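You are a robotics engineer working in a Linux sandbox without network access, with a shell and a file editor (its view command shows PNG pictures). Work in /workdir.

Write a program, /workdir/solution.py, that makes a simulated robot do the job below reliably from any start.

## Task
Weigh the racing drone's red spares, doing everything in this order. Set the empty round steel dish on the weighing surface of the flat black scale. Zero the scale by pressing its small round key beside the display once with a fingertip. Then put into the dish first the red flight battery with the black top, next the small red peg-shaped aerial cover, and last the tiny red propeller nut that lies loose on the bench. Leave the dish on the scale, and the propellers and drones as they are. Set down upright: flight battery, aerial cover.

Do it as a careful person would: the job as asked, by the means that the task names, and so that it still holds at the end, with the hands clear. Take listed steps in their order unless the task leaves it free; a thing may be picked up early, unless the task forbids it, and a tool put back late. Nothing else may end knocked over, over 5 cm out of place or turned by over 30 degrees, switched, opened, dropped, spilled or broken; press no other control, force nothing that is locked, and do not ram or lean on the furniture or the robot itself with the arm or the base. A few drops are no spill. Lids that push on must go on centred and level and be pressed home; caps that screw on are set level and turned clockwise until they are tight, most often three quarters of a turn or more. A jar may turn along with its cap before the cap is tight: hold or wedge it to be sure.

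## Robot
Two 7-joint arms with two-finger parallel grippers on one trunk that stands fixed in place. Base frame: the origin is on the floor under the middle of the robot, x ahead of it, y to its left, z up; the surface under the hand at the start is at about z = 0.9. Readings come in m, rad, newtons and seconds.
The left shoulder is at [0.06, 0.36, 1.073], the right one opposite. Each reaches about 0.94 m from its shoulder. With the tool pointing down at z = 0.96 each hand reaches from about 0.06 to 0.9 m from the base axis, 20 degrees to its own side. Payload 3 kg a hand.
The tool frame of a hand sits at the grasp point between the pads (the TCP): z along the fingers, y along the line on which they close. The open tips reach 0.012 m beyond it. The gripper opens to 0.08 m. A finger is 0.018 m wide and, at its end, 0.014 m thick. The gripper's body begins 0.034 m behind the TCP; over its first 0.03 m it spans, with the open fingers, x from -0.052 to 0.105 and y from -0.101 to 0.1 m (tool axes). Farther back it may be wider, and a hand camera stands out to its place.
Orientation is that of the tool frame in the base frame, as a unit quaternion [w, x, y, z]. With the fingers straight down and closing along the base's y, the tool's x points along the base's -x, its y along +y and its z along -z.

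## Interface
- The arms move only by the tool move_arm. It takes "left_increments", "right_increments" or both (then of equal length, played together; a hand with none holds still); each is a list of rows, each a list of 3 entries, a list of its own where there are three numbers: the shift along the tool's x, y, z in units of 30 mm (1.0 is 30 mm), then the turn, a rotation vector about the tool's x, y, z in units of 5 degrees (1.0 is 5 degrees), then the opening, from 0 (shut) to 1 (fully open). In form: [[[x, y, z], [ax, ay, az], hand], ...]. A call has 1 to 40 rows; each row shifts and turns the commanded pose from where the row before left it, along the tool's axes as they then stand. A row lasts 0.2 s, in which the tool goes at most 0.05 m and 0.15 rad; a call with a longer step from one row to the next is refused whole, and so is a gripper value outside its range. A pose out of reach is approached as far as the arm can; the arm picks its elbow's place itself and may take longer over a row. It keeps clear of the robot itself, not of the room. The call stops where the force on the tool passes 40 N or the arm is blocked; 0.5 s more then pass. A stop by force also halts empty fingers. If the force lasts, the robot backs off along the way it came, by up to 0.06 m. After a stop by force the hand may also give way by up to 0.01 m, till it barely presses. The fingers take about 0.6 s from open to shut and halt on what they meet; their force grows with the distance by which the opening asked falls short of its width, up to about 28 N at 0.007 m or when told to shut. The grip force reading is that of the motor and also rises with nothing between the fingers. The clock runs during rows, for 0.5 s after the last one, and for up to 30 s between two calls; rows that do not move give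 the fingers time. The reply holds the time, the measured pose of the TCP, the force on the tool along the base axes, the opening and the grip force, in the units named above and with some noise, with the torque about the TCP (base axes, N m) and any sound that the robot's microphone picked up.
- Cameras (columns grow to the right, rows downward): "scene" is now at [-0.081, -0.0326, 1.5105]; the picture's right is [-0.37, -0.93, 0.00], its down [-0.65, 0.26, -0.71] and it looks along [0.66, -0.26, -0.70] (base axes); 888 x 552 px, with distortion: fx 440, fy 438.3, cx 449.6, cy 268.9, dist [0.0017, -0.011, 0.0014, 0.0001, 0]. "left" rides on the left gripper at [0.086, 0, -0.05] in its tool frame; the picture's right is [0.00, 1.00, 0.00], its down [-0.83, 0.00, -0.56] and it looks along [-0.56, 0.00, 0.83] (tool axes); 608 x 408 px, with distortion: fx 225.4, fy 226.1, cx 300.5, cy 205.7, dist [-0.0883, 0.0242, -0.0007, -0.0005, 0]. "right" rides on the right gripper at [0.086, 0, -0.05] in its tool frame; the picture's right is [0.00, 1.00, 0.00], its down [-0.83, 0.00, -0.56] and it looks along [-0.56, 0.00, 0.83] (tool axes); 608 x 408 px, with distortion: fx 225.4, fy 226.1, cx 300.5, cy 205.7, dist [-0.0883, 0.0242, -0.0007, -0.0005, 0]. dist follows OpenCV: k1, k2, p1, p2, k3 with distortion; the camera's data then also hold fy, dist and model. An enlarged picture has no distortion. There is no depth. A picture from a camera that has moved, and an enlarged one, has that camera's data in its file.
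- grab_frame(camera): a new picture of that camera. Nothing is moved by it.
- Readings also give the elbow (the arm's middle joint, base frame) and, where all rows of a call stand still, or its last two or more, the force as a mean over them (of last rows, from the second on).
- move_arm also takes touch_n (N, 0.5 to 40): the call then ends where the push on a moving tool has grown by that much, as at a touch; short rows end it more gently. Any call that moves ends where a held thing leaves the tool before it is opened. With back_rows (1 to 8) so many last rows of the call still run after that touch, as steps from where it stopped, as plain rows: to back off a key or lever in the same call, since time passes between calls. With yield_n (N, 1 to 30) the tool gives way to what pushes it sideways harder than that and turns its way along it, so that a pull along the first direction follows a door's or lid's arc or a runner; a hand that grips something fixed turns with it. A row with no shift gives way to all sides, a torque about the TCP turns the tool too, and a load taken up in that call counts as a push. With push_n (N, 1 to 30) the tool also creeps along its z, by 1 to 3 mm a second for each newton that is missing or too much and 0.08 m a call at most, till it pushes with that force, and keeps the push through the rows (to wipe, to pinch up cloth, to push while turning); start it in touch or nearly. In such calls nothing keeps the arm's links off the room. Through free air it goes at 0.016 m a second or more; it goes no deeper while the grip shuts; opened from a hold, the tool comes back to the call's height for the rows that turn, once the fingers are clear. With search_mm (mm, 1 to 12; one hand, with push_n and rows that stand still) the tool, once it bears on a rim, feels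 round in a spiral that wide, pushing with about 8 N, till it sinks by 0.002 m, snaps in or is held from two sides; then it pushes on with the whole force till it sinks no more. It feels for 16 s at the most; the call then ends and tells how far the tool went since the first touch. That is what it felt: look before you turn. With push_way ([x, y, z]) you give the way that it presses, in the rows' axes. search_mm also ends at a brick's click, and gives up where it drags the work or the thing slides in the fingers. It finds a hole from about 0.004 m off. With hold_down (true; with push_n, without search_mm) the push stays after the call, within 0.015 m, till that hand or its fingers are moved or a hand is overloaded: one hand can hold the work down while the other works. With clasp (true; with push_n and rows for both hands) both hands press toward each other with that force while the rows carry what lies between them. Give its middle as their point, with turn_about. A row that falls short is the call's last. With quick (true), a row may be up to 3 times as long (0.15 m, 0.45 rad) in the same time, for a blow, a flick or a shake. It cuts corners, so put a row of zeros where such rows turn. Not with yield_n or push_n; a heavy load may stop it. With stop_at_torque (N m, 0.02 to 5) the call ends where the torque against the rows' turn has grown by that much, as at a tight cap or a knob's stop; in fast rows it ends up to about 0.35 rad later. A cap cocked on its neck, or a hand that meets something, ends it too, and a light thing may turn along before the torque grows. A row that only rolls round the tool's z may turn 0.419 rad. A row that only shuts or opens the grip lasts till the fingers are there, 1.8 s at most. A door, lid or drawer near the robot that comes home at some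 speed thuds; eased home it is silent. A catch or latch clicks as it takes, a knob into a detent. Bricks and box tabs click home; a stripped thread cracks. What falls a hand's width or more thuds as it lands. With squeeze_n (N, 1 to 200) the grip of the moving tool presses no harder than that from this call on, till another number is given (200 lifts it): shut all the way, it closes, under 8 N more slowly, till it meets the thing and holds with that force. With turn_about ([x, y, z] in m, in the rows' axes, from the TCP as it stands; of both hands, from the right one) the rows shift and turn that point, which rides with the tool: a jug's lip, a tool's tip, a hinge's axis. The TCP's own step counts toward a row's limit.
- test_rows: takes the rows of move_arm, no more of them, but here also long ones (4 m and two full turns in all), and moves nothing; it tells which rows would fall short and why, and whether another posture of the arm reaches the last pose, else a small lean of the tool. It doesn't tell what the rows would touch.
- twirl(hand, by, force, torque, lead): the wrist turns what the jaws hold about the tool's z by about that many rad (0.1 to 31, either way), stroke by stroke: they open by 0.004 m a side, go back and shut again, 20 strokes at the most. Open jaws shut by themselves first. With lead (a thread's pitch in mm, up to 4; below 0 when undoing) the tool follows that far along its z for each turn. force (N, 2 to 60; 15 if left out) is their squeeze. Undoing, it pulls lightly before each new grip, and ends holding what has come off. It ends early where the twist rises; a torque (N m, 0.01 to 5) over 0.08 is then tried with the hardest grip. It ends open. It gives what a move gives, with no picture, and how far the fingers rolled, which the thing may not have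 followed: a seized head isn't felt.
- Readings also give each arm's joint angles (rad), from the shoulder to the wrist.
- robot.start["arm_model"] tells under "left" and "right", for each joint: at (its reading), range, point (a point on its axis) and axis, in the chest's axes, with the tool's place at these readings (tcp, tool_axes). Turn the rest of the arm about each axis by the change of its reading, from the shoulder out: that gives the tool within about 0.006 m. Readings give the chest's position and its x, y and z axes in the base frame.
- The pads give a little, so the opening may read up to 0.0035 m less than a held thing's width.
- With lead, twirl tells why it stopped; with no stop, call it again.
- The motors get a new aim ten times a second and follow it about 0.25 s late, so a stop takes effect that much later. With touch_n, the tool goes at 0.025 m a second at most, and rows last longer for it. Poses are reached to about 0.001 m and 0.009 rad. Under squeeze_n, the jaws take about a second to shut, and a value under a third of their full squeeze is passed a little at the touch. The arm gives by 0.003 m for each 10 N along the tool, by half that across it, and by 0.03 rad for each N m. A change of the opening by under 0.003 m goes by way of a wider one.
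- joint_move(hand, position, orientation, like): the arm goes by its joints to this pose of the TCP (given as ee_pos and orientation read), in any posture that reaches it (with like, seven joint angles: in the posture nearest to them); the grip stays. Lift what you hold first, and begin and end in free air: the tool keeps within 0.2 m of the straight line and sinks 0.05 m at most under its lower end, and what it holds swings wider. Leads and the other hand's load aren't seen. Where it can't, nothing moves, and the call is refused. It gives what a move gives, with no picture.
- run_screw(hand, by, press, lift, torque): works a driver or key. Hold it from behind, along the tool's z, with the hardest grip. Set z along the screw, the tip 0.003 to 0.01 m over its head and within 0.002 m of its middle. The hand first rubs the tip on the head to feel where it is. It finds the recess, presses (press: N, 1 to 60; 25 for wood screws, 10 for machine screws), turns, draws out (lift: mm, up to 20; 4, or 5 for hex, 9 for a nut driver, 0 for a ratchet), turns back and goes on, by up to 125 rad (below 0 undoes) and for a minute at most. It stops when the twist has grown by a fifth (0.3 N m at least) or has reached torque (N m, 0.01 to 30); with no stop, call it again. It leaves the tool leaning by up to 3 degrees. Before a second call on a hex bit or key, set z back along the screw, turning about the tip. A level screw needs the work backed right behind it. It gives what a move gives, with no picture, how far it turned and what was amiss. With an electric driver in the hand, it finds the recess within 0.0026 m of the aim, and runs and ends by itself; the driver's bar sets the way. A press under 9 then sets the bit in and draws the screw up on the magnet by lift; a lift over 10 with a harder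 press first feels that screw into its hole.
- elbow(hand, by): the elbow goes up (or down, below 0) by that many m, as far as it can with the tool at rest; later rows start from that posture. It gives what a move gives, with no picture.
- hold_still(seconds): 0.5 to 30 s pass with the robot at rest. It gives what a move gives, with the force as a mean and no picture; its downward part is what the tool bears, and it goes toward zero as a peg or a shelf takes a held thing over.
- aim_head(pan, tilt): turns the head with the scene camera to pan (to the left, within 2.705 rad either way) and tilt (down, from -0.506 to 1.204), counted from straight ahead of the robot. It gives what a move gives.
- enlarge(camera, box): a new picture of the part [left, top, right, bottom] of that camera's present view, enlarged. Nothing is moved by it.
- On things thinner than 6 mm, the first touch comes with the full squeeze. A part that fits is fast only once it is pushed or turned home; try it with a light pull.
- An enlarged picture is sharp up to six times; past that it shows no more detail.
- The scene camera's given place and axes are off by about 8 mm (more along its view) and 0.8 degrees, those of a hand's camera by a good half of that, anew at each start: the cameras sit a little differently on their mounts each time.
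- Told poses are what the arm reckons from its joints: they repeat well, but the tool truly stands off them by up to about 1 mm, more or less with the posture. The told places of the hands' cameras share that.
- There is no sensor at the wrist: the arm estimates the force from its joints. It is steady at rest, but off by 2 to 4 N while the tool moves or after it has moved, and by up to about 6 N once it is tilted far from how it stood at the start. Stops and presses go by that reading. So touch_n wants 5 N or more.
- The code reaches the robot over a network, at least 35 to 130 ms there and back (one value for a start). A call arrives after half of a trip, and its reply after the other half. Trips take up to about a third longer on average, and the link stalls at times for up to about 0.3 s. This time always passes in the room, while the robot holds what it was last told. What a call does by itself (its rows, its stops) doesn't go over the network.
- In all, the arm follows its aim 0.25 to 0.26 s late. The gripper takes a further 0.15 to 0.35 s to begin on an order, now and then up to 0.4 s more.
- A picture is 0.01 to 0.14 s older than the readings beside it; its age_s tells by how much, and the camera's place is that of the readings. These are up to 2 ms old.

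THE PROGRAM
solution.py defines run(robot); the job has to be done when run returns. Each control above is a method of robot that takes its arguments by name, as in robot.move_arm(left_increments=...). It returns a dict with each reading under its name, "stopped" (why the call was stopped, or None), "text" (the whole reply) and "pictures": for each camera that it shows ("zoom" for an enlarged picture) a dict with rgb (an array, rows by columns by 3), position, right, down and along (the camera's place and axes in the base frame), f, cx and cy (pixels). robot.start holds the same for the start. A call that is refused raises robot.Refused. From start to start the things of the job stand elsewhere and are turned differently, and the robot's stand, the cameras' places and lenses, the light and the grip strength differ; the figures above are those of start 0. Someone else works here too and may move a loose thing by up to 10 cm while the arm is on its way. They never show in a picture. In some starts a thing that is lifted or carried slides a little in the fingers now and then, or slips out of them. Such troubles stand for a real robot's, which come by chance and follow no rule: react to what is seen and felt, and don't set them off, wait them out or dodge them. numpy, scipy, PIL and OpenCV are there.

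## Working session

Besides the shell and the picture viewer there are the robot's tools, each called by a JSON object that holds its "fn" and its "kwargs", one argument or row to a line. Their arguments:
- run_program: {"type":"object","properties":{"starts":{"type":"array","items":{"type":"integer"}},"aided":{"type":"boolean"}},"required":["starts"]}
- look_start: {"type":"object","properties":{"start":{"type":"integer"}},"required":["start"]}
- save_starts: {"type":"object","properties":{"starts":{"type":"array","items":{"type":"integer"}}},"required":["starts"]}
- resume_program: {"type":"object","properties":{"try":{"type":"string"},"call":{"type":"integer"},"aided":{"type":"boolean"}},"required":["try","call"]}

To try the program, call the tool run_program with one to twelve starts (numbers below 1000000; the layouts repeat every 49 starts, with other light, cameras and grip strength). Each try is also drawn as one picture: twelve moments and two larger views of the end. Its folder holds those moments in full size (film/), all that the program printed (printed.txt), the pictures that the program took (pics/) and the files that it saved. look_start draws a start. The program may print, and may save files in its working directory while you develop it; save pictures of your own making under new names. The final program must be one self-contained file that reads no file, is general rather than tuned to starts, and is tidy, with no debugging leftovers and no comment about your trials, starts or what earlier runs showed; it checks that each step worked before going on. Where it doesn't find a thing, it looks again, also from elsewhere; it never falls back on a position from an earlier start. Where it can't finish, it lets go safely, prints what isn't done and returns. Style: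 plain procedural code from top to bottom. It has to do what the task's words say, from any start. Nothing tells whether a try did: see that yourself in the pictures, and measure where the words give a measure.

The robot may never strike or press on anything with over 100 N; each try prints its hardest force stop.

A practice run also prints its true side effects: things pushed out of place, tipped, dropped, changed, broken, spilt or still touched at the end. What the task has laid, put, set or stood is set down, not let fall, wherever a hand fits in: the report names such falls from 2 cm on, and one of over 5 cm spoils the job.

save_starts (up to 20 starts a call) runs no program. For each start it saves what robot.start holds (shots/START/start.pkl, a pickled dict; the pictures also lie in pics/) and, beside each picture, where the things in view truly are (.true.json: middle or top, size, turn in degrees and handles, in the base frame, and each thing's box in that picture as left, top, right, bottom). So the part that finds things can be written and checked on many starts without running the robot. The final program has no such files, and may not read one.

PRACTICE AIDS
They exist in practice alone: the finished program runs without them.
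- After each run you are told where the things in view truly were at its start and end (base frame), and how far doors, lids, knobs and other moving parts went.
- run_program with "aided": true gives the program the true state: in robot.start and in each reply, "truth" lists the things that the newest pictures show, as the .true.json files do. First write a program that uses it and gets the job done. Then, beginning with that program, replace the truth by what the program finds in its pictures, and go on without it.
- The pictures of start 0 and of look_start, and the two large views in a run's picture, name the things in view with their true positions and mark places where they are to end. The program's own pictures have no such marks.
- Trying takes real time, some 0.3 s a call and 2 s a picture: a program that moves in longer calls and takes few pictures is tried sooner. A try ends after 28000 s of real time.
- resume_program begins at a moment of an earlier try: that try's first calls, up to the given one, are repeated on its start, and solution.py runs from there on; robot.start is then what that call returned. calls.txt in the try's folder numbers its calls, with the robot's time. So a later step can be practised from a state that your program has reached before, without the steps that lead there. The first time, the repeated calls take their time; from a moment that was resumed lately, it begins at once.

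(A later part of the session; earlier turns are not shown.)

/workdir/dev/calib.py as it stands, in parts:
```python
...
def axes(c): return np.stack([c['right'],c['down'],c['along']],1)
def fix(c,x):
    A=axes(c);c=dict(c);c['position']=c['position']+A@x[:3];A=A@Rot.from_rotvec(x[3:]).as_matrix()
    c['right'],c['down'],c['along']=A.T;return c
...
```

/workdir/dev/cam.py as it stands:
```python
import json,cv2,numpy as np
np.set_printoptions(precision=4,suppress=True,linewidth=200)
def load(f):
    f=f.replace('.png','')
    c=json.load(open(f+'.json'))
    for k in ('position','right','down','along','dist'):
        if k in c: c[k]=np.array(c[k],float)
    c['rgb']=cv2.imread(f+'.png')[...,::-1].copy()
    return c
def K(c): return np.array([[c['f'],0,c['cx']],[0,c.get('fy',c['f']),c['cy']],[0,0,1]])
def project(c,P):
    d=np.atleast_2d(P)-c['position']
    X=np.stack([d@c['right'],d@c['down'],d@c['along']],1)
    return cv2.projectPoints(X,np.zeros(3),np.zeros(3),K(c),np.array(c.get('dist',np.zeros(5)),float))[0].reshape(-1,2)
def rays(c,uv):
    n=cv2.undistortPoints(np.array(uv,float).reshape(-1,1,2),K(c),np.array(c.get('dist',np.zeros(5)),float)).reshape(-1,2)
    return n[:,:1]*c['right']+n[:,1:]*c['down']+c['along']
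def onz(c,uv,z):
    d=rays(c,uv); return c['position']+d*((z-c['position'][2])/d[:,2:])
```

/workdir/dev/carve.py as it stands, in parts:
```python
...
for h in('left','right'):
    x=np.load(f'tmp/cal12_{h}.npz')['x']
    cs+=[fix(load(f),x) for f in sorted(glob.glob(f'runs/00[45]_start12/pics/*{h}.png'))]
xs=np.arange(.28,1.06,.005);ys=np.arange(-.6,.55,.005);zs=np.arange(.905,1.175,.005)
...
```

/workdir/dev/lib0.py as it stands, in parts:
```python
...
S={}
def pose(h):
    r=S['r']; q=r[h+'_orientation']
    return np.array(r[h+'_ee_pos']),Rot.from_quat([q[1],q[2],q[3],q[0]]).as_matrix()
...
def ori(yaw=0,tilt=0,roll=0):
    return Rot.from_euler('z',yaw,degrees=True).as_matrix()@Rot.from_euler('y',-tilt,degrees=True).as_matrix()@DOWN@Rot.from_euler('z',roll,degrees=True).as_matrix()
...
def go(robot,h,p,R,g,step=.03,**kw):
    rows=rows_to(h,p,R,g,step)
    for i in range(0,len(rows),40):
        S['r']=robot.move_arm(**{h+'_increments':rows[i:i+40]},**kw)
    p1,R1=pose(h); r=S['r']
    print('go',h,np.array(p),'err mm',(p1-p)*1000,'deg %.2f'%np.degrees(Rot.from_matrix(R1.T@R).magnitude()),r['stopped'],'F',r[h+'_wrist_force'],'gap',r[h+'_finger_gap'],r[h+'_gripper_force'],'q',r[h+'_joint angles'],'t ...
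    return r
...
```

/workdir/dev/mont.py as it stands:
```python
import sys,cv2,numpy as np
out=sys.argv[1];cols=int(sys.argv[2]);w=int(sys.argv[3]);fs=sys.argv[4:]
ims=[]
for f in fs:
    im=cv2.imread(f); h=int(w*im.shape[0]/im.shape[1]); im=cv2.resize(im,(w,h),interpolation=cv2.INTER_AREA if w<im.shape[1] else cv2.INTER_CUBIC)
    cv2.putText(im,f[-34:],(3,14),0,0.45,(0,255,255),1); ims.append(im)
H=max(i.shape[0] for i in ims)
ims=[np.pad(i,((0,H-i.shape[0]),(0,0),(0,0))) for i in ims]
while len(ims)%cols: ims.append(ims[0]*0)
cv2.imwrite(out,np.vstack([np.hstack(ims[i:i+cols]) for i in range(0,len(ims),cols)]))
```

View /workdir/tmp/a.png

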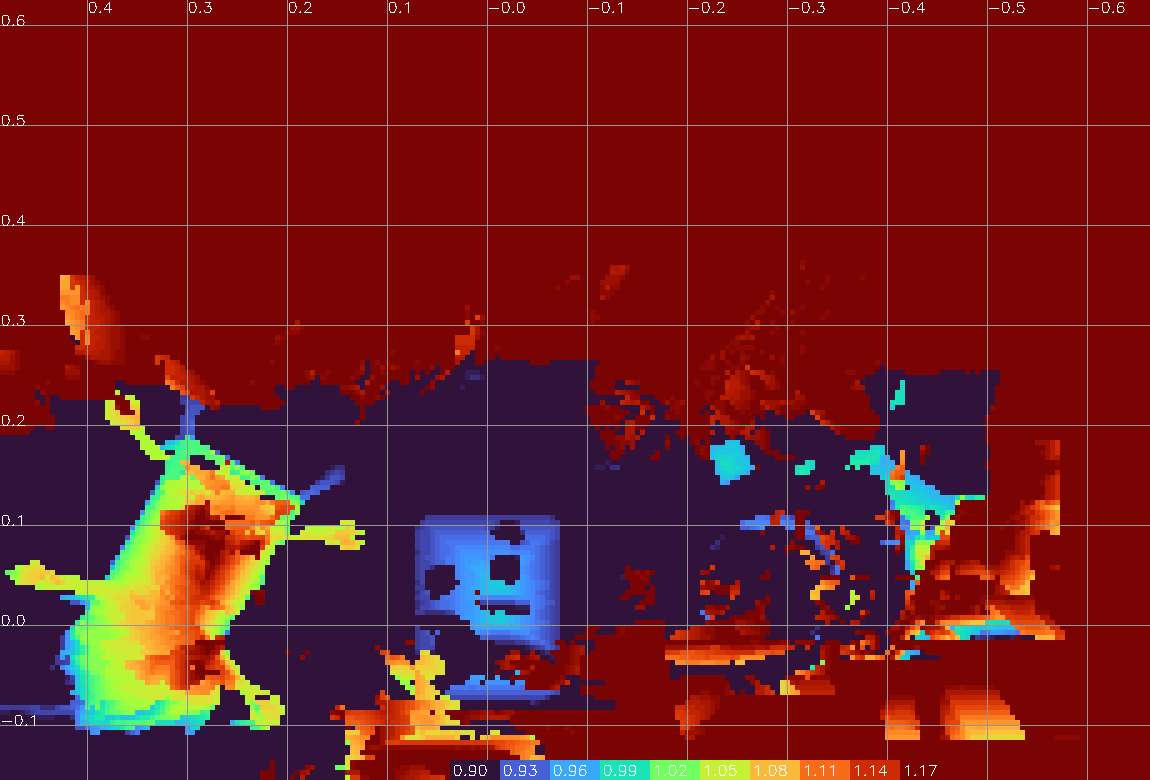

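```bash
cd /workdir; cat > dev/carve2.py <<'E'
import sys;sys.path.insert(0,'dev')
from calib import *
cs=[]
for h in('left','right'):
    x=np.load(f'tmp/cal12_{h}.npz')['x']
    cs+=[fix(load(f),x) for f in sorted(glob.glob(f'runs/00[45]_start12/pics/*{h}.png'))]
xs=np.arange(.70,1.04,.002);ys=np.arange(-.25,.15,.002);zs=np.arange(.902,1.0,.002)
G=np.stack(np.meshgrid(xs,ys,zs,indexing='ij'),-1).reshape(-1,3).astype(np.float32)
cnt=np.zeros(len(G),np.int8)
def proj(c,P):
    X=(P-c['position'])@axes(c);n=X[:,:2]/np.maximum(X[:,2:],1e-3);r2=(n*n).sum(1,keepdims=True);k=c['dist']
    ok=(X[:,2]>.02)&(r2[:,0]<3.3);n=n*(1+k[0]*r2+k[1]*r2*r2)
    return n*[c['f'],c['fy']]+[c['cx'],c['cy']],ok
for i,c in enumerate(cs):
    im=c['rgb'];hsv=cv2.cvtColor(im,cv2.COLOR_RGB2HSV)
    m=(hsv[...,0]>10)&(hsv[...,0]<28)&(hsv[...,1]>20)&(hsv[...,1]<110)&(hsv[...,2]>.8*cv2.dilate(hsv[...,2],np.ones((5,5))))&(hsv[...,2]>80)
    m=cv2.morphologyEx(m.astype(np.uint8),cv2.MORPH_OPEN,np.ones((3,3),np.uint8));m[370:]=0
    idx=np.nonzero(cnt<1)[0]
    uv,ok=proj(c,G[idx]);uv=np.round(np.clip(uv,-5,5000)).astype(int);ok&=(uv[:,0]>=0)&(uv[:,0]<608)&(uv[:,1]>=0)&(uv[:,1]<408)
    cnt[idx[ok]]+=m[uv[ok,1],uv[ok,0]].astype(np.int8)
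occ=(cnt<1).reshape(len(xs),len(ys),len(zs))
Hm=(occ*zs).max(2);np.savez('tmp/hm2',H=Hm,xs=xs-.432,ys=ys-.06)
v=cv2.applyColorMap(np.clip((Hm-.9)/.09*255,0,255).astype(np.uint8),cv2.COLORMAP_TURBO)
v=cv2.resize(v[::-1,::-1],None,fx=4,fy=4,interpolation=cv2.INTER_NEAREST)
for x in np.arange(-.2,.15,.05):
    r=int((xs[-1]-.927-x)/.0005)+2;cv2.line(v,(0,r),(v.shape[1],r),(150,150,150),1);cv2.putText(v,'%.2f'%x,(0,r),0,.5,(255,255,255))
for y in np.arange(-.25,.15,.05):
    r=int((ys[-1]-.024-y)/.0005)+2;cv2.line(v,(r,0),(r,v.shape[0]),(150,150,150),1);cv2.putText(v,'%.2f'%y,(r,12),0,.5,(255,255,255))
for i,z in enumerate(np.arange(.9,.995,.01)):
    col=cv2.applyColorMap(np.uint8([[min(255,(z-.9)/.09*255)]]),cv2.COLORMAP_TURBO)[0,0].tolist();cv2.rectangle(v,(50+i*50,660),(100+i*50,680),col,-1);cv2.putText(v,'%.2f'%z,(52+i*50,675),0,.5,(255,255,255))
cv2.imwrite('tmp/a.png',v)
E
time python3 dev/carve2.py
```

```text
real	0m2.015s
user	0m3.117s
sys	0m0.254s
```

View /workdir/tmp/a.png

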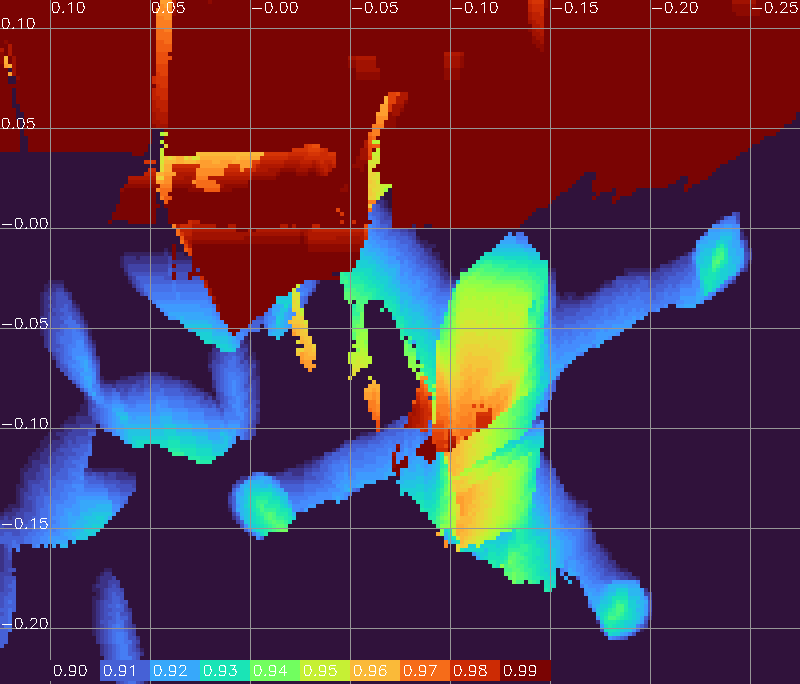

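```bash
cd /workdir; cat dev/lib0.py > solution.py; cat >> solution.py <<'E'
def run(robot):
    S['r']=robot.start
    go(robot,'left',[.6,.2,1.3],ori(0),1)
    go(robot,'left',[.55,.1,1.3],ori(-90,56),1)
    go(robot,'right',[.55,-.15,1.2],ori(0),.3)
    robot.enlarge(camera='left',box=[150,100,450,350])
    go(robot,'right',[.55,-.15,1.2],ori(90),.3)
    robot.enlarge(camera='left',box=[150,100,450,350])
    go(robot,'left',[.55,.3,1.3],ori(0),1)
    for p,o in [([.82,-.05,1.05],(20,15)),([.80,-.15,1.03],(50,15)),([.78,.03,1.03],(0,15)),([.84,-.03,1.12],(20,35,180))]:
        go(robot,'right',p,ori(*o),1)
        robot.grab_frame(camera='right')
E
```

```text
(no output)
```

{"fn": "run_program", "kwargs": {
  "starts": [12]
}}

```text
start 12: the program ran to its end; ended at 28 s after 15 calls; force stops 0; side effects: none; picture: runs/006_start12/film.png
truly, at the start (base frame, m): steel parts dish middle [0.47, -0.22, 0.921], turned -90.0 degrees; kitchen scale pan top [0.432, 0.06, 0.918], turned 90.0 degrees; kitchen scale tare button middle [0.524, 0.109, 0.919], slid to -0.0 (shut 0.0, open 0.002); flight battery middle [0.598, -0.185, 0.939], turned -156.0 degrees; dish top [0.47, -0.22, 0.914], turned -90.0 degrees; aerial cover middle [0.927, 0.024, 0.914], turned -90.0 degrees; propeller nut middle [0.477, -0.076, 0.903], turned -90.0 degrees; propeller nut middle [0.389, -0.342, 0.993], turned -90.0 degrees; propeller nut middle [0.521, 0.202, 1.072], turned -90.0 degrees; large anticlockwise propeller middle [0.372, -0.353, 0.986], turned -150.0 degrees; propeller nut middle [0.599, -0.325, 0.993], turned -90.0 degrees; large clockwise propeller middle [0.617, -0.333, 0.986], turned -22.0 degrees; survey drone front right motor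 middle [0.389, -0.342, 0.976], turned to 0.0 degrees (shut 0.0, open 360.0); research drone rear right motor middle [0.521, 0.202, 1.054], turned to -0.0 degrees (shut 0.0, open 360.0); survey drone front left motor middle [0.599, -0.325, 0.976], turned to 0.0 degrees (shut 0.0, open 360.0); survey drone middle [0.511, -0.478, 1.004], turned -90.0 degrees
truly, at the end (base frame, m): steel parts dish middle [0.47, -0.22, 0.921], turned -90.0 degrees; kitchen scale pan top [0.432, 0.06, 0.918], turned 90.0 degrees; kitchen scale tare button middle [0.524, 0.109, 0.919], slid to -0.0 (shut 0.0, open 0.002); flight battery middle [0.598, -0.185, 0.939], turned -156.0 degrees; dish top [0.47, -0.22, 0.914], turned -90.0 degrees; aerial cover middle [0.927, 0.024, 0.914], turned -90.0 degrees; propeller nut middle [0.477, -0.076, 0.903], turned -90.0 degrees; propeller nut middle [0.788, 0.02, 0.936], turned -90.0 degrees; far racing drone front left motor middle [0.788, 0.02, 0.919], turned to -0.0 degrees (shut 0.0, open 360.0); racing drone middle [0.844, -0.094, 0.936], turned -90.0 degrees; propeller nut middle [0.951, -0.02, 0.936], turned -90.0 degrees; small clockwise propeller middle [0.891, 0.046, 0.904], turned 65.0 degrees; far racing drone rear left motor middle [0.951, -0.02, 0.919], turned to -0.0 degrees (shut 0.0, open 360.0); small anticlockwise propeller middle [0.841, 0.088, 0.904], turned -97.0 degrees; propeller nut middle [0.737, -0.159, 0.936], turned -90.0 degrees; far racing drone front right motor middle [0.737, -0.159, 0.919], turned to -0.0 degrees (shut 0.0, open 360.0)
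truly, parts that move: kitchen scale tare button slides from 0 (shut) to 2 (open) mm: -0 at the start, -0 to -0 on the way, -0 at the end; survey drone front right motor turns from 0 (shut) to 360 (open) degrees: 0 at the start, 0 to 0 on the way, 0 at the end; research drone rear right motor turns from 0 (shut) to 360 (open) degrees: -0 at the start, -0 to -0 on the way, -0 at the end; survey drone front left motor turns from 0 (shut) to 360 (open) degrees: 0 at the start, 0 to 0 on the way, 0 at the end; research drone rear left motor turns from 0 (shut) to 360 (open) degrees: -0 at the start, -0 to -0 on the way, -0 at the end; far racing drone front left motor turns from 0 (shut) to 360 (open) degrees: -0 at the start, -0 to -0 on the way, -0 at the end; far racing drone rear left motor turns from 0 (shut) to 360 (open) degrees: -0 at the start, -0 to -0 on the way, -0 at the end; far racing drone front right motor turns from 0 (shut) to 360 (open) degrees: -0 at the start, -0 to -0 on the way, -0 at the end
go left [0.6 0.2 1.3] err mm [ 0.  -0.2 -0.6] deg 0.20 None F [-0.5, 0.1, -1.1] gap 0.08 0.0 q [0.312, 0.063, -0.028, 1.4, 0.003, 1.679, 0.284] t 1.6 []
go left [0.55 0.1  1.3 ] err mm [0.1 0.3 0.7] deg 0.39 None F [2.4, 1.2, 0.1] gap 0.08 0.1 q [0.496, -0.204, -0.244, 1.934, 0.942, 1.26, -1.566] t 5.2 []
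go right [ 0.55 -0.15  1.2 ] err mm [-0.1  0.  -0.8] deg 0.47 None F [-0.4, -0.4, 1.0] gap 0.0241 0.1 q [0.157, -0.094, 0.237, 1.845, 0.019, 1.393, 0.394] t 7.2 []
go right [ 0.55 -0.15  1.2 ] err mm [ 0.1 -0.5  1. ] deg 0.49 None F [0.7, -0.8, 0.4] gap 0.0241 0.0 q [0.22, -0.099, 0.175, 1.848, 0.021, 1.386, -1.187] t 10.9 []
go left [0.55 0.3  1.3 ] err mm [-0.7  0.6 -0.3] deg 0.47 None F [-0.3, -0.5, -1.7] gap 0.08 0.1 q [0.126, -0.175, -0.005, 1.679, 0.002, 1.632, 0.126] t 14.6 []
go right [ 0.82 -0.05  1.05] err mm [0.3 0.2 0.8] deg 0.27 None F [-1.1, 0.1, 1.2] gap 0.0798 0.2 q [0.368, 0.836, 0.04, 0.935, -0.049, 1.107, 0.061] t 17.4 []
go right [ 0.8  -0.15  1.03] err mm [ 0.8 -0.2 -0.4] deg 0.35 None F [0.3, -0.2, 0.0] gap 0.0798 0.0 q [0.105, 0.639, 0.197, 1.328, 0.038, 0.969, -0.644] t 19.9 []
go right [0.78 0.03 1.03] err mm [0.5 0.1 0.4] deg 0.47 None F [0.0, -0.9, 0.4] gap 0.0798 0.1 q [0.546, 0.873, -0.047, 0.915, -0.099, 1.134, 0.557] t 22.3 []
go right [ 0.84 -0.03  1.12] err mm [-14.5  13.7 -20.9] deg 38.50 None F [-0.7, -0.9, 0.4] gap 0.0798 0.0 q [1.051, 1.107, -1.307, 1.079, 1.319, 1.112, 2.072] t 27.7 []
```

```bash
cd /workdir; ls runs/006_start12/pics/*.png | xargs -n1 basename | tr '\n' ' '; cat > /tmp/t.py <<'E'
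import sys;sys.path.insert(0,'dev')
from calib import *
x=np.load('tmp/cal12_left.npz')['x']
out=[]
for k,f in enumerate(sorted(glob.glob('runs/006_start12/pics/*zoom.png'))):
    c=fix(load(f),x)
    X,Z=np.meshgrid(np.arange(-.13,.13,1/3000),np.arange(.18,-.03,-1/3000))
    P=np.stack([.55-X,X*0-.15+(0,.035)[k],1.2+Z],-1).reshape(-1,3)
    uv=project(c,P).reshape(*X.shape,2).astype(np.float32)
    im=cv2.remap(c['rgb'][...,::-1],uv,None,cv2.INTER_CUBIC); im=(255*(im/255.)**.6).astype(np.uint8)
    for v in np.arange(-.12,.13,.02):
        u=int((v+.13)*3000);cv2.line(im,(u,0),(u,700),(0,200,0),1);cv2.putText(im,'%d'%round(v*1000),(u,12),0,.4,(0,255,255))
    for v in np.arange(-.02,.18,.02):
        u=int((.18-v)*3000);cv2.line(im,(0,u),(800,u),(0,200,0),1);cv2.putText(im,'%d'%round(v*1000),(0,u),0,.4,(0,255,255))
    out.append(im)
cv2.imwrite('tmp/a.png',np.hstack(out))
E
python3 /tmp/t.py; python3 dev/mont.py tmp/b.png 3 608 $(ls runs/006_start12/pics/*right.png | sed -n '2,4p')
```

```text
000_left.png 000_right.png 000_scene.png 005_zoom.png 008_zoom.png 012_right.png 014_right.png 016_right.png 019_right.png 
```

View /workdir/tmp/a.png

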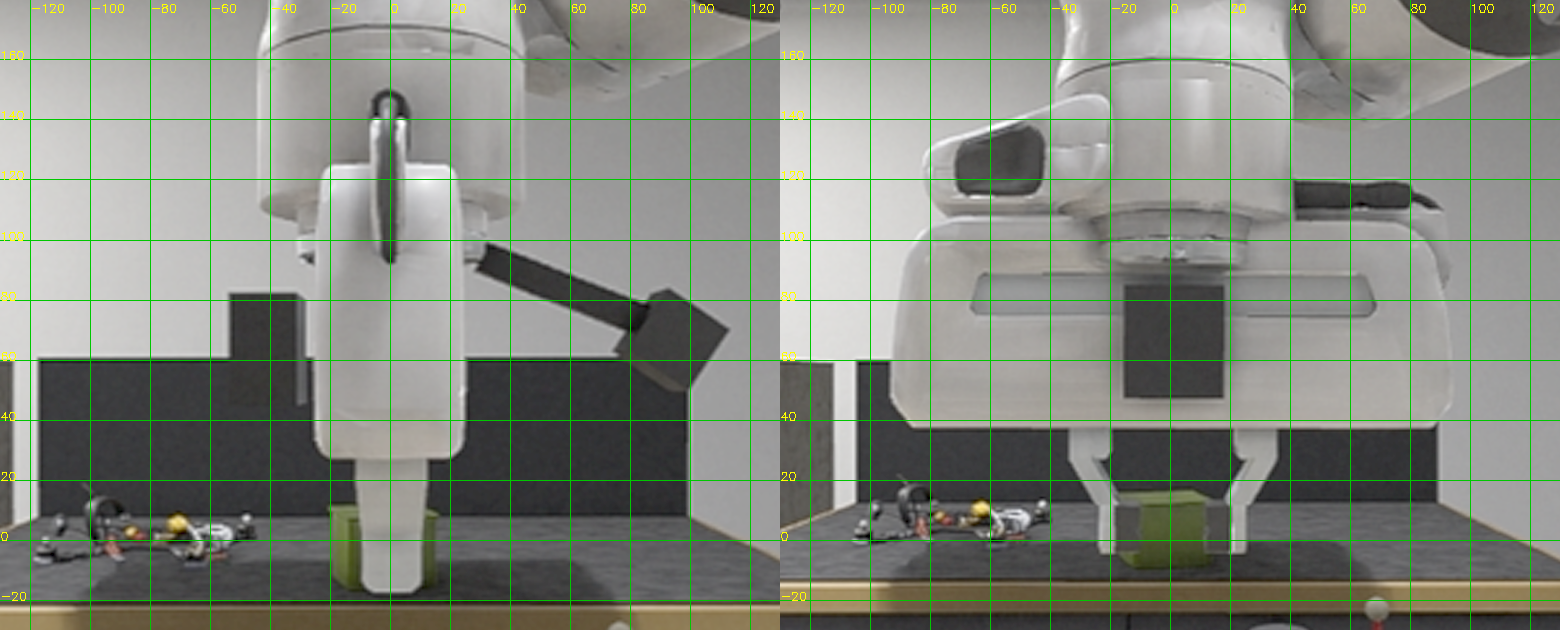

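View /workdir/tmp/b.png

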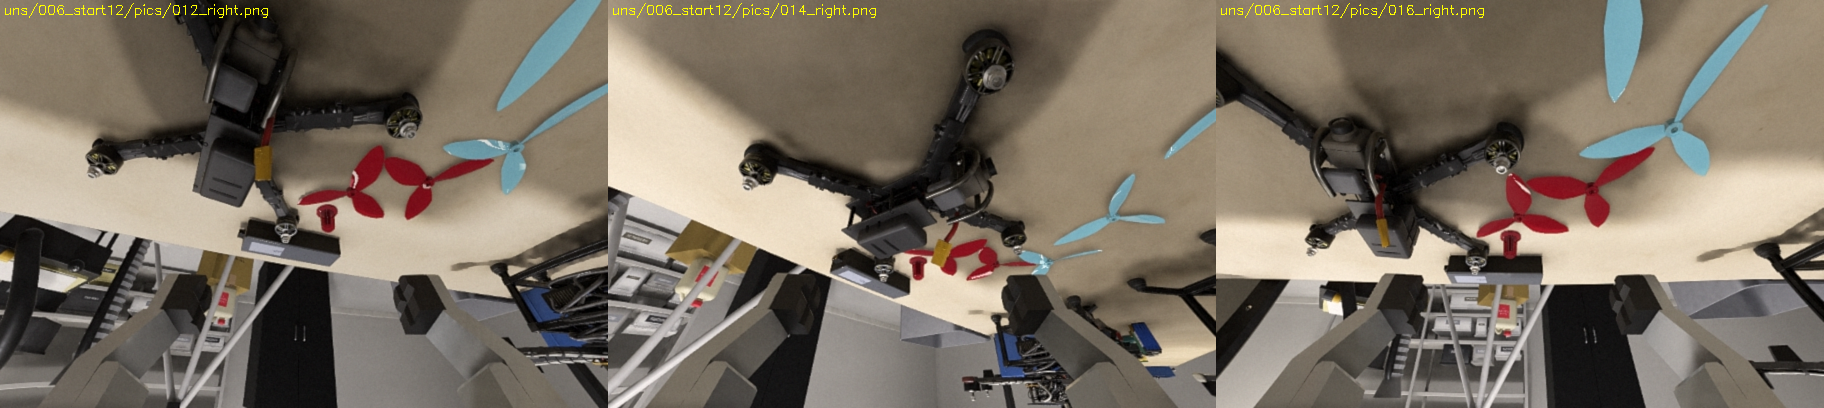

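```bash
cd /workdir; cat > /tmp/t.py <<'E'
import sys;sys.path.insert(0,'dev')
from calib import *
x=np.load('tmp/cal12_right.npz')['x']
cs=[fix(load(f'runs/006_start12/pics/{n}_right'),x) for n in('012','014','016')]
def tri(uvs):
    A=0;b=0
    for c,uv in zip(cs,uvs):
        if uv is None: continue
        d=rays(c,uv)[0];d/=np.linalg.norm(d);M=np.eye(3)-np.outer(d,d);A=A+M;b=b+M@c['position']
    return np.linalg.solve(A,b)-[.927,.024,0]
print('plug',tri([(263,178),(330,262),(168,245)]))
print('cover top',tri([(328,230),(310,277),(294,256)]))
print('motor',tri([(285,239),(275,280),(258,270)]))
print('batt corner far-left',tri([(240,204),(318,241),(190,259)]))
print('batt corner near-left',tri([(250,170),(270,254),(186,236)]))
E
python3 /tmp/t.py
cat > dev/kin.py <<'E'
import numpy as np
from scipy.spatial import cKDTree
from scipy.optimize import minimize
from scipy.spatial.transform import Rotation as Rot
np.set_printoptions(precision=3,suppress=True,linewidth=200)
DH=[(0,0,0),(0,0,-np.pi/2),(0,.316,np.pi/2),(.0825,0,np.pi/2),(-.0825,.384,-np.pi/2),(0,0,np.pi/2),(.088,0,np.pi/2)]
LIM=np.array([[-2.86,2.86],[-1.727,1.727],[-2.86,2.86],[.105,3.03],[-2.86,2.86],[-.575,3.12],[-3.64,2.07]])
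def fk(h,q):
    q=np.array(q,float);q[3]*=-1;q[5]=np.pi-q[5];q[6]+=np.pi/4
    T=np.eye(4);T[:3,3]=[.06,-.36,1.073];out=[]
    if h=='left':T=np.diag([1,-1,1,1])@T
    for (a,d,al),t in zip(DH,q):
        ca,sa,c,s=np.cos(al),np.sin(al),np.cos(t),np.sin(t)
        T=T@np.array([[c,-s,0,a],[s*ca,c*ca,-sa,-sa*d],[s*sa,c*sa,ca,ca*d],[0,0,0,1]]);out.append(T)
    E=np.eye(4);E[:3,:3]=Rot.from_euler('z',135,degrees=True).as_matrix();E[2,3]=.207
    T=T@E
    if h=='left':T=T@np.diag([1,-1,1,1])
    return out+[T]
def line(a,b,r,n): return [(*p,r) for p in np.linspace(a,b,n)]
SP={1:line((0,-.08,0),(0,-.19,0),.062,4),
2:line((0,0,-.1),(0,0,-.06),.06,2)+line((.0825,.02,0),(.0825,.06,0),.058,2)+[(.04,.03,-.035,.06)],
3:line((0,0,.02),(0,0,.06),.058,2)+line((-.0825,.06,0),(-.0825,.1,0),.058,2)+[(-.04,.035,.03,.06)],
4:line((0,0,-.25),(0,0,-.2),.057,3)+line((0,.025,-.16),(0,.06,-.1),.048,3)+line((0,.08,-.07),(0,.08,0),.048,3)+[(0,.04,0,.052)],
5:[(0,0,-.005,.052),(.045,0,0,.05)]+line((.088,.035,0),(.088,-.02,0),.047,3),
6:[(0,0,.07,.047),(.035,.035,.08,.028),(.05,.05,.083,.022)],
7:line((0,-.085,-.052),(0,.085,-.052),.021,12)+line((0,-.08,-.075),(0,.08,-.075),.022,8)+line((0,-.078,-.095),(0,.078,-.095),.023,8)+[(.093,0,-.066,.022)]+line((.03,0,-.095),(.08,0,-.075),.008,5)+[(-.047,y,z,.006) for y in(-.012,.012) for z in(-.053,-.08)]}
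def spheres(h,q,gap=.036):
    Ts=fk(h,q);P=[];L=[]
    for k,s in SP.items():
        if k==7: s=s+[(x,g*(gap/2+y),z,r) for g in(-1,1) for x in(-.003,.003) for y,z,r in((.007,-.005,.007),(.008,.006,.008),(.013,.016*-1,.009),(.019,-.028,.009)) if z<=0]+[(x,g*(gap/2+.007),.005,.007) for g in(-1,1) for x in(-.003,.003)]
        s=np.array(s);P.append(np.c_[s[:,:3]@Ts[k][:3,:3].T+Ts[k][:3,3],s[:,3]]);L+=[k+1]*len(s)
    return np.vstack(P),np.array(L),Ts
def seg(a,b,r): return line(a,b,r,int(np.linalg.norm(np.subtract(a,b))/max(r*.6,.004))+2)
ENV={'mRR':seg((.09,.142,1.04),(.09,.142,1.05),.023)+[(.09,.142,1.07,.006)]+seg((.09,.142,1.04),(.085,.24,1.04),.014),
'mFR':seg((-.082,.223,1.04),(-.082,.223,1.05),.023)+[(-.082,.223,1.07,.006)]+seg((-.082,.223,1.04),(-.02,.27,1.04),.014),
'plug':seg((.115,.205,1.135),(.115,.26,1.08),.012)+seg((.115,.235,1.13),(.115,.235,1.03),.012),
'body':sum([seg((.12,.21,z),(-.0,.275,z),.02) for z in(.95,.98,1.01,1.04)],[])+seg((.09,.26,1.1),(.03,.29,1.1),.025)+seg((.1,.29,1.14),(.03,.3,1.13),.022)+seg((-.02,.28,1.13),(-.05,.3,1.1),.02)+seg((-.09,.28,1.),(-.09,.38,1.),.03),
'leg':seg((.15,.147,.91),(.13,.19,.93),.015)+seg((-.06,.27,.91),(-.04,.28,1.),.015),
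'dr2':seg((.323,.242,1.04),(.323,.242,1.05),.023)+seg((.323,.242,1.04),(.36,.33,1.04),.015),
'raceFL':[(.356,-.04,.917,.017),(.356,-.04,.934,.005)],
'raceRL':[(.519,-.08,.917,.017),(.519,-.08,.934,.005)],
'raceFR':[(.305,-.219,.917,.017),(.305,-.219,.934,.005)],
'raceB':seg((.35,-.155,.935),(.47,-.155,.935),.024)+seg((.42,-.14,.945),(.47,-.14,.945),.01),
'raceP':seg((.40,-.127,.93),(.412,-.122,.967),.006),
'blackbat':seg((.565,-.11,.915),(.565,-.01,.915),.019),
'survey':seg((.166,-.385,.975),(.166,-.385,.985),.018)+seg((-.043,-.403,.975),(-.043,-.403,.985),.018)+seg((.166,-.385,.986),(.158,-.305,.986),.008)+seg((-.043,-.403,.986),(-.04,-.32,.986),.008)+seg((.03,-.5,1.04),(.12,-.5,1.04),.06)+seg((.1,-.39,.95),(.05,-.39,.95),.015)}
def env(pan,loaded=False):
    E=dict(ENV);E['scale']=[(x,y,.908,.01) for x in np.arange(-.07,.11,.02) for y in np.arange(-.065,.07,.0216)]
    if loaded:
        E['dish']=[(.073*np.cos(a),.073*np.sin(a),.955,.005) for a in np.arange(0,6.28,.2)];E['battery']=seg((*loaded,.95),(*loaded,.992),.027)
    P=np.vstack([np.array(v) for v in E.values()]);P[:,:2]+=pan
    return P,[k for k,v in E.items() for _ in v]
def clear(h,q,E):
    S,L,Ts=spheres(h,q)
    D=np.linalg.norm(S[:,None,:3]-E[None,:,:3],axis=2)-S[:,None,3]-E[None,:,3]
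    return np.c_[D,S[:,2]-S[:,3]-.9],L,Ts
def report(h,q,E,N,n=5):
    D,L,Ts=clear(h,q,E);N=np.array(N+['bench']);o=[]
    for l in set(L):
        for nm in set(N): o.append((D[L==l][:,N==nm].min(),l,nm))
    return ' '.join('L%d-%s:%d'%(l,nm,d*1000) for d,l,nm in sorted(o)[:n])
def describe(h,q):
    Ts=fk(h,q);T=Ts[-1];z=T[:3,2];s,e,w=Ts[0][:3,3],Ts[3][:3,3],Ts[4][:3,3]
    u=(w-s)/np.linalg.norm(w-s);v=(e-s)-u*((e-s)@u);l=np.cross([0,0,1],u);l/=np.linalg.norm(l);up=np.cross(u,l)
    return 'pitch %.0f yaw %.0f bank %.0f camup %d swivel(left+) %.0f elbow %s wrist %s'%(np.degrees(np.arcsin(-z[2])),np.degrees(np.arctan2(z[1],z[0])),np.degrees(np.arcsin(T[2,1])),T[2,0]>0,np.degrees(np.arctan2(v@l,v@up)),e,w)
if __name__=='__main__':
  rng=np.random.default_rng(0)
  for pan in [(.432,.06),(.432,.11),(.432,.01),(.382,.06),(.382,.01),(.332,.06)]:
   for h in('left','right'):
    for ahead in(.004,.008):
     for loaded in(False,(0,-.03)):
      E,N=env(pan,loaded);g=np.array([pan[0]+.495,pan[1]-.036,.92])
      if np.linalg.norm(g-fk(h,np.zeros(7))[0][:3,3])-ahead>.944: continue
      best=None
      for it in range(4):
        q0=np.array([.35,1.3,rng.uniform(0,1.2),.7,rng.uniform(-1.2,0),.6,-3.1,0])
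        def eq(x):
            T=fk(h,x[:7])[-1];return np.r_[T[:3,3]+ahead*T[:3,2]-g,T[2,1]*.2]
        r=minimize(lambda x:-x[7],q0,method='SLSQP',bounds=list(LIM+[[0,0],[0,0],[0,0],[.4,0],[0,0],[0,0],[0,0]])+[(-.1,.1)],constraints=[dict(type='eq',fun=eq),dict(type='ineq',fun=lambda x:(lambda D:D.min(1)-x[7]*np.r_[np.ones(len(D)-16),np.ones(16)*.1])(clear(h,x[:7],E)[0]))],options=dict(maxiter=60))
        if abs(eq(r.x)).max()<1e-3 and(best is None or r.x[7]>best[7]):best=r.x
      if best is None: print(pan,h,ahead,'none');continue
      print(pan,h,ahead,'loaded' if loaded else 'empty',best[:7],describe(h,best[:7]),'\n      ',report(h,best[:7],E,N),flush=True)
E
python3 -c "
import sys;sys.path.insert(0,'dev')
from kin import *
print(fk('left',[0.567, 0.105, 0.106, 1.466, -0.01, 1.571, 0.672])[-1],fk('right',[0.546, 0.873, -0.047, 0.915, -0.099, 1.134, 0.557])[-1])"; export OMP_NUM_THREADS=1; time python3 dev/kin.py
```

```text
plug [-0.0903 -0.0954  0.9672]
cover top [ 0.002  -0.002   0.9251]
motor [ 0.0245 -0.0466  0.935 ]
batt corner far-left [-0.0676 -0.0982  0.9586]
batt corner near-left [-0.0466 -0.1085  0.9352]
[[-1.     0.    -0.001  0.522]
 [ 0.     1.    -0.001 -0.002]
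 [ 0.001 -0.001 -1.     1.254]
 [ 0.     0.     0.     1.   ]] [[-0.968  0.005  0.252  0.781]
 [ 0.005  1.    -0.     0.03 ]
 [-0.252  0.001 -0.968  1.03 ]
 [ 0.     0.     0.     1.   ]]
(0.432, 0.06) left 0.004 empty [ 0.048  1.686  1.558  0.605 -2.564  0.781 -1.978] pitch 29 yaw 3 bank 0 camup 1 swivel(left+) 91 elbow [0.369 0.262 1.036] wrist [0.722 0.095 0.992] 
       L4-body:-50 L3-mFR:-50 L5-mRR:-47 L4-mFR:-45 L4-mRR:-44
(0.432, 0.06) left 0.004 loaded [ 0.661  1.493 -0.804  0.61   0.853  0.247 -3.128] pitch 34 yaw -12 bank 0 camup 1 swivel(left+) -47 elbow [0.349 0.211 1.041] wrist [0.707 0.071 0.963] 
       L4-mFR:-26 L8-raceP:-6 L8-raceB:0 L3-mFR:4 L8-bench:6
(0.432, 0.06) left 0.008 empty [ 0.689  1.66  -1.536  0.509  1.783  0.673 -0.274] pitch 43 yaw -20 bank 0 camup 0 swivel(left+) -89 elbow [0.355 0.224 1.042] wrist [0.717 0.075 1.005] 
       L8-bench:-19 L4-mFR:-19 L3-mFR:-19 L8-raceP:-1 L8-raceB:11
(0.432, 0.06) left 0.008 loaded [ 0.756  1.591 -1.155  0.627  1.432  0.314 -3.363] pitch 32 yaw -14 bank 0 camup 1 swivel(left+) -68 elbow [0.341 0.199 1.033] wrist [0.701 0.058 0.962] 
       L8-raceP:-3 L5-dish:-2 L4-mFR:-2 L5-battery:-1 L4-battery:0
(0.432, 0.11) left 0.004 empty [ 0.583  1.453 -0.931  0.517  0.983  0.735 -3.2  ] pitch 53 yaw -12 bank -0 camup 1 swivel(left+) -53 elbow [0.363 0.239 1.061] wrist [0.733 0.109 1.036] 
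       L8-raceP:2 L8-raceB:2 L4-mFR:7 L8-raceRL:8 L8-bench:10
(0.432, 0.11) left 0.004 loaded [ 0.574  1.453 -0.917  0.505  0.965  0.738 -3.195] pitch 53 yaw -12 bank 0 camup 1 swivel(left+) -52 elbow [0.364 0.241 1.06 ] wrist [0.733 0.11  1.036] 
       L8-raceP:3 L8-raceB:3 L4-mFR:5 L8-raceRL:8 L8-bench:10
(0.432, 0.11) left 0.008 empty [ 0.563  1.431 -0.87   0.506  0.916  0.765 -3.204] pitch 55 yaw -13 bank -0 camup 1 swivel(left+) -49 elbow [0.365 0.242 1.064] wrist [0.734 0.112 1.044] 
       L4-mFR:5 L8-raceP:5 L8-raceB:6 L8-raceRL:11 L8-bench:13
(0.432, 0.11) left 0.008 loaded [ 0.564  1.423 -0.843  0.513  0.866  0.754 -3.163] pitch 54 yaw -11 bank 0 camup 1 swivel(left+) -48 elbow [0.364 0.241 1.065] wrist [0.734 0.11  1.044] 
       L8-raceP:5 L8-raceB:5 L4-mFR:5 L8-raceRL:10 L8-bench:13
(0.432, 0.01) right 0.004 empty [ 0.382  1.394 -0.055  0.505  0.445  0.438 -3.64 ] pitch 42 yaw 33 bank 0 camup 1 swivel(left+) 3 elbow [ 0.364 -0.243  1.048] wrist [ 0.728 -0.103  1.002] 
       L4-survey:0 L8-raceB:0 L8-raceRL:1 L7-raceP:2 L8-bench:10
(0.432, 0.01) right 0.004 loaded [ 0.382  1.394 -0.055  0.505  0.445  0.438 -3.64 ] pitch 42 yaw 33 bank 0 camup 1 swivel(left+) 3 elbow [ 0.364 -0.243  1.048] wrist [ 0.728 -0.103  1.002] 
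       L4-survey:0 L8-raceB:0 L8-raceRL:1 L7-raceP:2 L8-bench:10
(0.432, 0.01) right 0.008 empty [ 0.373  1.375 -0.047  0.508  0.418  0.501 -3.64 ] pitch 44 yaw 34 bank 0 camup 1 swivel(left+) 3 elbow [ 0.365 -0.245  1.054] wrist [ 0.731 -0.107  1.014] 
       L8-raceRL:1 L4-survey:5 L8-raceB:5 L7-raceP:7 L8-bench:12
(0.432, 0.01) right 0.008 loaded [ 0.373  1.375 -0.047  0.508  0.418  0.501 -3.64 ] pitch 44 yaw 34 bank 0 camup 1 swivel(left+) 3 elbow [ 0.365 -0.245  1.054] wrist [ 0.731 -0.107  1.014] 
       L8-raceRL:1 L4-survey:5 L8-raceB:5 L7-raceP:7 L8-bench:12
(0.382, 0.06) left 0.004 empty [ 0.643  1.362 -0.605  0.505  0.036  0.944 -2.109] pitch 52 yaw 25 bank 0 camup 1 swivel(left+) -34 elbow [0.347 0.204 1.072] wrist [0.695 0.023 1.059] 
       L8-raceRL:1 L8-raceB:4 L4-mFR:10 L8-bench:10 L4-body:18
(0.382, 0.06) left 0.004 loaded [ 0.65   1.366 -0.633  0.505  0.071  0.945 -2.121] pitch 52 yaw 25 bank 0 camup 1 swivel(left+) -35 elbow [0.347 0.204 1.072] wrist [0.695 0.023 1.059] 
       L8-raceRL:1 L8-raceB:4 L4-mFR:10 L8-bench:10 L3-mFR:18
(0.382, 0.06) left 0.008 empty [ 0.547  1.305 -0.27   0.509 -0.257  0.964 -2.116] pitch 55 yaw 22 bank 0 camup 1 swivel(left+) -15 elbow [0.35  0.209 1.079] wrist [0.7   0.032 1.071] 
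       L8-raceRL:2 L8-raceB:5 L4-mFR:7 L4-body:9 L8-bench:13
(0.382, 0.06) left 0.008 loaded [ 0.606  1.157 -0.475  0.844  0.711  0.759 -3.64 ] pitch 61 yaw -34 bank -0 camup 1 swivel(left+) -25 elbow [0.344 0.209 1.133] wrist [0.711 0.084 1.071] 
       L8-raceP:6 L4-body:7 L8-bench:14 L8-raceRL:19 L8-raceB:25
(0.382, 0.06) right 0.004 empty [ 0.313  1.323  0.391  0.539 -0.424  0.775 -3.08 ] pitch 59 yaw 27 bank -0 camup 1 swivel(left+) -22 elbow [ 0.36  -0.23   1.077] wrist [ 0.715 -0.065  1.055] 
       L8-raceRL:1 L8-bench:10 L8-raceB:13 L4-survey:13 L8-raceP:27
(0.382, 0.06) right 0.004 loaded [ 0.304  1.322  0.414  0.546 -0.452  0.773 -3.073] pitch 59 yaw 27 bank -0 camup 1 swivel(left+) -23 elbow [ 0.36  -0.231  1.078] wrist [ 0.715 -0.065  1.055] 
       L8-raceRL:1 L8-bench:10 L8-raceB:13 L4-survey:13 L8-raceP:27
(0.382, 0.06) right 0.008 empty [ 0.384  1.313  0.164  0.505 -0.134  0.806 -3.197] pitch 60 yaw 29 bank 0 camup 1 swivel(left+) -9 elbow [ 0.357 -0.225  1.075] wrist [ 0.714 -0.061  1.062] 
       L8-raceRL:1 L8-bench:14 L8-raceB:17 L4-survey:23 L8-raceP:25
(0.382, 0.06) right 0.008 loaded [ 0.353  1.32   0.268  0.505 -0.252  0.809 -3.171] pitch 60 yaw 29 bank 0 camup 1 swivel(left+) -15 elbow [ 0.358 -0.227  1.075] wrist [ 0.715 -0.063  1.062] 
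       L8-raceRL:1 L8-bench:14 L8-raceB:17 L4-survey:17 L8-raceP:25
(0.382, 0.01) left 0.004 empty [ 0.785  1.307 -0.744  0.788  0.68   0.577 -3.018] pitch 52 yaw -11 bank 0 camup 1 swivel(left+) -41 elbow [0.326 0.173 1.097] wrist [0.683 0.021 1.031] 
       L4-body:1 L3-mFR:1 L8-raceP:1 L8-raceB:1 L4-mFR:2
(0.382, 0.01) left 0.004 loaded [ 0.785  1.307 -0.744  0.788  0.68   0.577 -3.018] pitch 52 yaw -11 bank -0 camup 1 swivel(left+) -41 elbow [0.326 0.173 1.097] wrist [0.683 0.021 1.031] 
       L4-body:1 L3-mFR:1 L8-raceP:1 L8-raceB:1 L4-mFR:2
(0.382, 0.01) left 0.008 empty [ 0.832  1.341 -0.878  0.784  0.819  0.633 -3.023] pitch 52 yaw -9 bank 0 camup 1 swivel(left+) -49 elbow [0.322 0.166 1.094] wrist [0.68  0.016 1.037] 
       L3-mFR:3 L8-raceP:3 L8-raceB:3 L4-mFR:4 L8-raceRL:10
(0.382, 0.01) left 0.008 loaded [ 0.793  1.299 -0.766  0.795  0.757  0.613 -3.11 ] pitch 53 yaw -13 bank 0 camup 1 swivel(left+) -42 elbow [0.325 0.172 1.101] wrist [0.683 0.022 1.039] 
       L8-raceP:3 L4-body:3 L3-mFR:3 L4-mFR:5 L8-raceB:6
(0.382, 0.01) right 0.004 empty [ 0.04   1.235  0.74   0.846 -0.826  0.758 -2.957] pitch 61 yaw 27 bank -0 camup 1 swivel(left+) -40 elbow [ 0.376 -0.292  1.12 ] wrist [ 0.725 -0.121  1.062] 
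       L8-raceRL:1 L8-bench:10 L8-raceB:14 L8-raceP:29 L8-blackbat:30
(0.382, 0.01) right 0.004 loaded [ 0.009  1.246  0.796  0.87  -0.903  0.745 -2.925] pitch 60 yaw 27 bank -0 camup 1 swivel(left+) -43 elbow [ 0.377 -0.298  1.119] wrist [ 0.724 -0.124  1.059] 
       L8-raceRL:1 L8-bench:10 L8-raceB:13 L8-raceP:28 L8-blackbat:30
(0.382, 0.01) right 0.008 empty [ 0.2    1.21   0.448  0.709 -0.451  0.856 -3.108] pitch 65 yaw 27 bank 0 camup 1 swivel(left+) -24 elbow [ 0.368 -0.261  1.115] wrist [ 0.727 -0.106  1.079] 
       L8-raceRL:2 L8-bench:14 L8-raceB:20 L8-blackbat:32 L8-raceP:33
(0.382, 0.01) right 0.008 loaded [ 0.005  1.337  0.946  0.719 -0.811  0.895 -3.405] pitch 62 yaw 45 bank -0 camup 1 swivel(left+) -52 elbow [ 0.378 -0.291  1.099] wrist [ 0.737 -0.135  1.07 ] 
       L8-raceRL:1 L8-bench:14 L4-survey:15 L8-blackbat:25 L8-raceP:27
(0.332, 0.06) left 0.004 empty [ 0.296  1.251  0.31   0.505 -0.182  1.249 -0.632] pitch 79 yaw -60 bank 0 camup 0 swivel(left+) 17 elbow [0.363 0.241 1.098] wrist [0.727 0.094 1.113] 
       L4-body:-38 L4-plug:-38 L3-body:-20 L4-mRR:-20 L2-body:-3
(0.332, 0.06) left 0.004 loaded [ 0.54   1.083 -0.27   0.829  0.276  1.041 -3.257] pitch 78 yaw -25 bank 0 camup 1 swivel(left+) -14 elbow [0.343 0.216 1.151] wrist [0.705 0.07  1.108] 
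       L8-bench:11 L8-raceP:12 L4-body:12 L8-raceB:12 L8-raceRL:13
(0.332, 0.06) left 0.008 empty [ 0.565  1.101 -0.334  0.794  0.331  1.083 -3.243] pitch 78 yaw -24 bank -0 camup 1 swivel(left+) -17 elbow [0.342 0.213 1.147] wrist [0.705 0.067 1.113] 
       L8-raceRL:14 L8-raceP:14 L4-body:14 L8-raceB:14 L8-bench:15
(0.332, 0.06) left 0.008 loaded [ 0.617  1.01  -0.423  1.026  0.717  0.922 -0.935] pitch 68 yaw -57 bank 0 camup 0 swivel(left+) -20 elbow [0.331 0.21  1.177] wrist [0.698 0.093 1.1  ] 
       L8-bench:14 L8-blackbat:23 L8-raceRL:29 L8-raceP:32 L4-body:32
(0.332, 0.06) right 0.004 empty [ 0.049  1.088  0.674  1.117 -0.866  0.635 -2.753] pitch 60 yaw 27 bank -0 camup 1 swivel(left+) -34 elbow [ 0.367 -0.293  1.163] wrist [ 0.684 -0.085  1.061] 
       L8-raceRL:1 L8-bench:10 L8-raceB:13 L4-survey:16 L8-raceP:28
(0.332, 0.06) right 0.004 loaded [ 0.179  1.245  0.769  0.723 -0.876  1.076 -2.69 ] pitch 72 yaw 15 bank -0 camup 1 swivel(left+) -41 elbow [ 0.363 -0.247  1.118] wrist [ 0.702 -0.05   1.097] 
       L8-raceRL:1 L8-bench:11 L8-raceB:13 L8-blackbat:34 L4-survey:40
(0.332, 0.06) right 0.008 empty [ 0.904  1.499 -1.207  0.528  0.422  1.138 -1.825] pitch 43 yaw -39 bank 0 camup 1 swivel(left+) 69 elbow [ 0.317 -0.158  1.066] wrist [0.639 0.066 1.05 ] 
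       L8-bench:12 L8-raceP:21 L8-raceRL:23 L8-blackbat:29 L8-raceFL:35
(0.332, 0.06) right 0.008 loaded [ 0.285  1.007  0.296  1.051 -0.342  0.693 -3.002] pitch 65 yaw 27 bank -0 camup 1 swivel(left+) -14 elbow [ 0.35  -0.25   1.175] wrist [ 0.682 -0.064  1.079] 
       L8-raceRL:2 L8-bench:14 L8-raceB:20 L8-blackbat:32 L8-raceP:33
real	1m10.907s
user	0m58.593s
sys	0m12.251s
```

```bash
cd /workdir; cat dev/lib0.py > solution.py; sed -n '6,19p' dev/kin.py >> solution.py; cat >> solution.py <<'E'
def jm(robot,h,q):
    T=fk(h,q)[-1];x=Rot.from_matrix(T[:3,:3]).as_quat()
    try:
        r=robot.joint_move(hand=h,position=T[:3,3].tolist(),orientation=[x[3],x[0],x[1],x[2]],like=[float(v) for v in q])
    except robot.Refused as e:
        print('refused',e);return
    S['r']=r;p,R=pose(h)
    print('jm',np.array(q),'dq',np.array(r[h+'_joint angles'])-q,'err',(p-T[:3,3])*1000,r['stopped'],r[h+'_wrist_force'],r['time'])
def rw(robot,h,rows,**k):
    r=S['r']=robot.move_arm(**{h+'_increments':rows},**k);print('rows',r[h+'_joint angles'],r[h+'_ee_pos'],r[h+'_elbow'],r['stopped'],r[h+'_wrist_force'],r[h+'_finger_gap'],r['time'])
def run(robot):
    S['r']=robot.start
    go(robot,'right',[.45,-.42,1.3],ori(0),1)
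    q=np.array([ 0.756,1.591,-1.155,0.627,1.432,0.314,-3.363])
    q[1]=1.2
    jm(robot,'left',q)
    print(S['r']['text'])
    rw(robot,'left',[[[0,0,0],[0,0,0],.45]])
    rw(robot,'left',[[[0,0,0],[0,0,0],.45]]*8)
    q[1]=1.25
    jm(robot,'left',q)
    q[1]=1.26
    jm(robot,'left',q)
    q[3]=.5;q[5]=.4
    jm(robot,'left',q)
    rw(robot,'left',[[[0,0,0],[0,0,0],0]])
    rw(robot,'left',[[[0,0,-.1],[0,0,0],0]]*3)
    rw(robot,'left',[[[0,0,.1],[0,0,0],0]]*3)
    q[3]=.467;q[5]=.19
    jm(robot,'left',q)
    q[3]=.3
    jm(robot,'left',q)
    q[3]=.7;q[2]=-1.6
    jm(robot,'left',q)
    rw(robot,'left',[[[0,0,0],[0,0,0],.5]])
    rw(robot,'left',[[[0,0,-.1],[0,0,0],.5]]*3)
E
```

```text
(no output)
```

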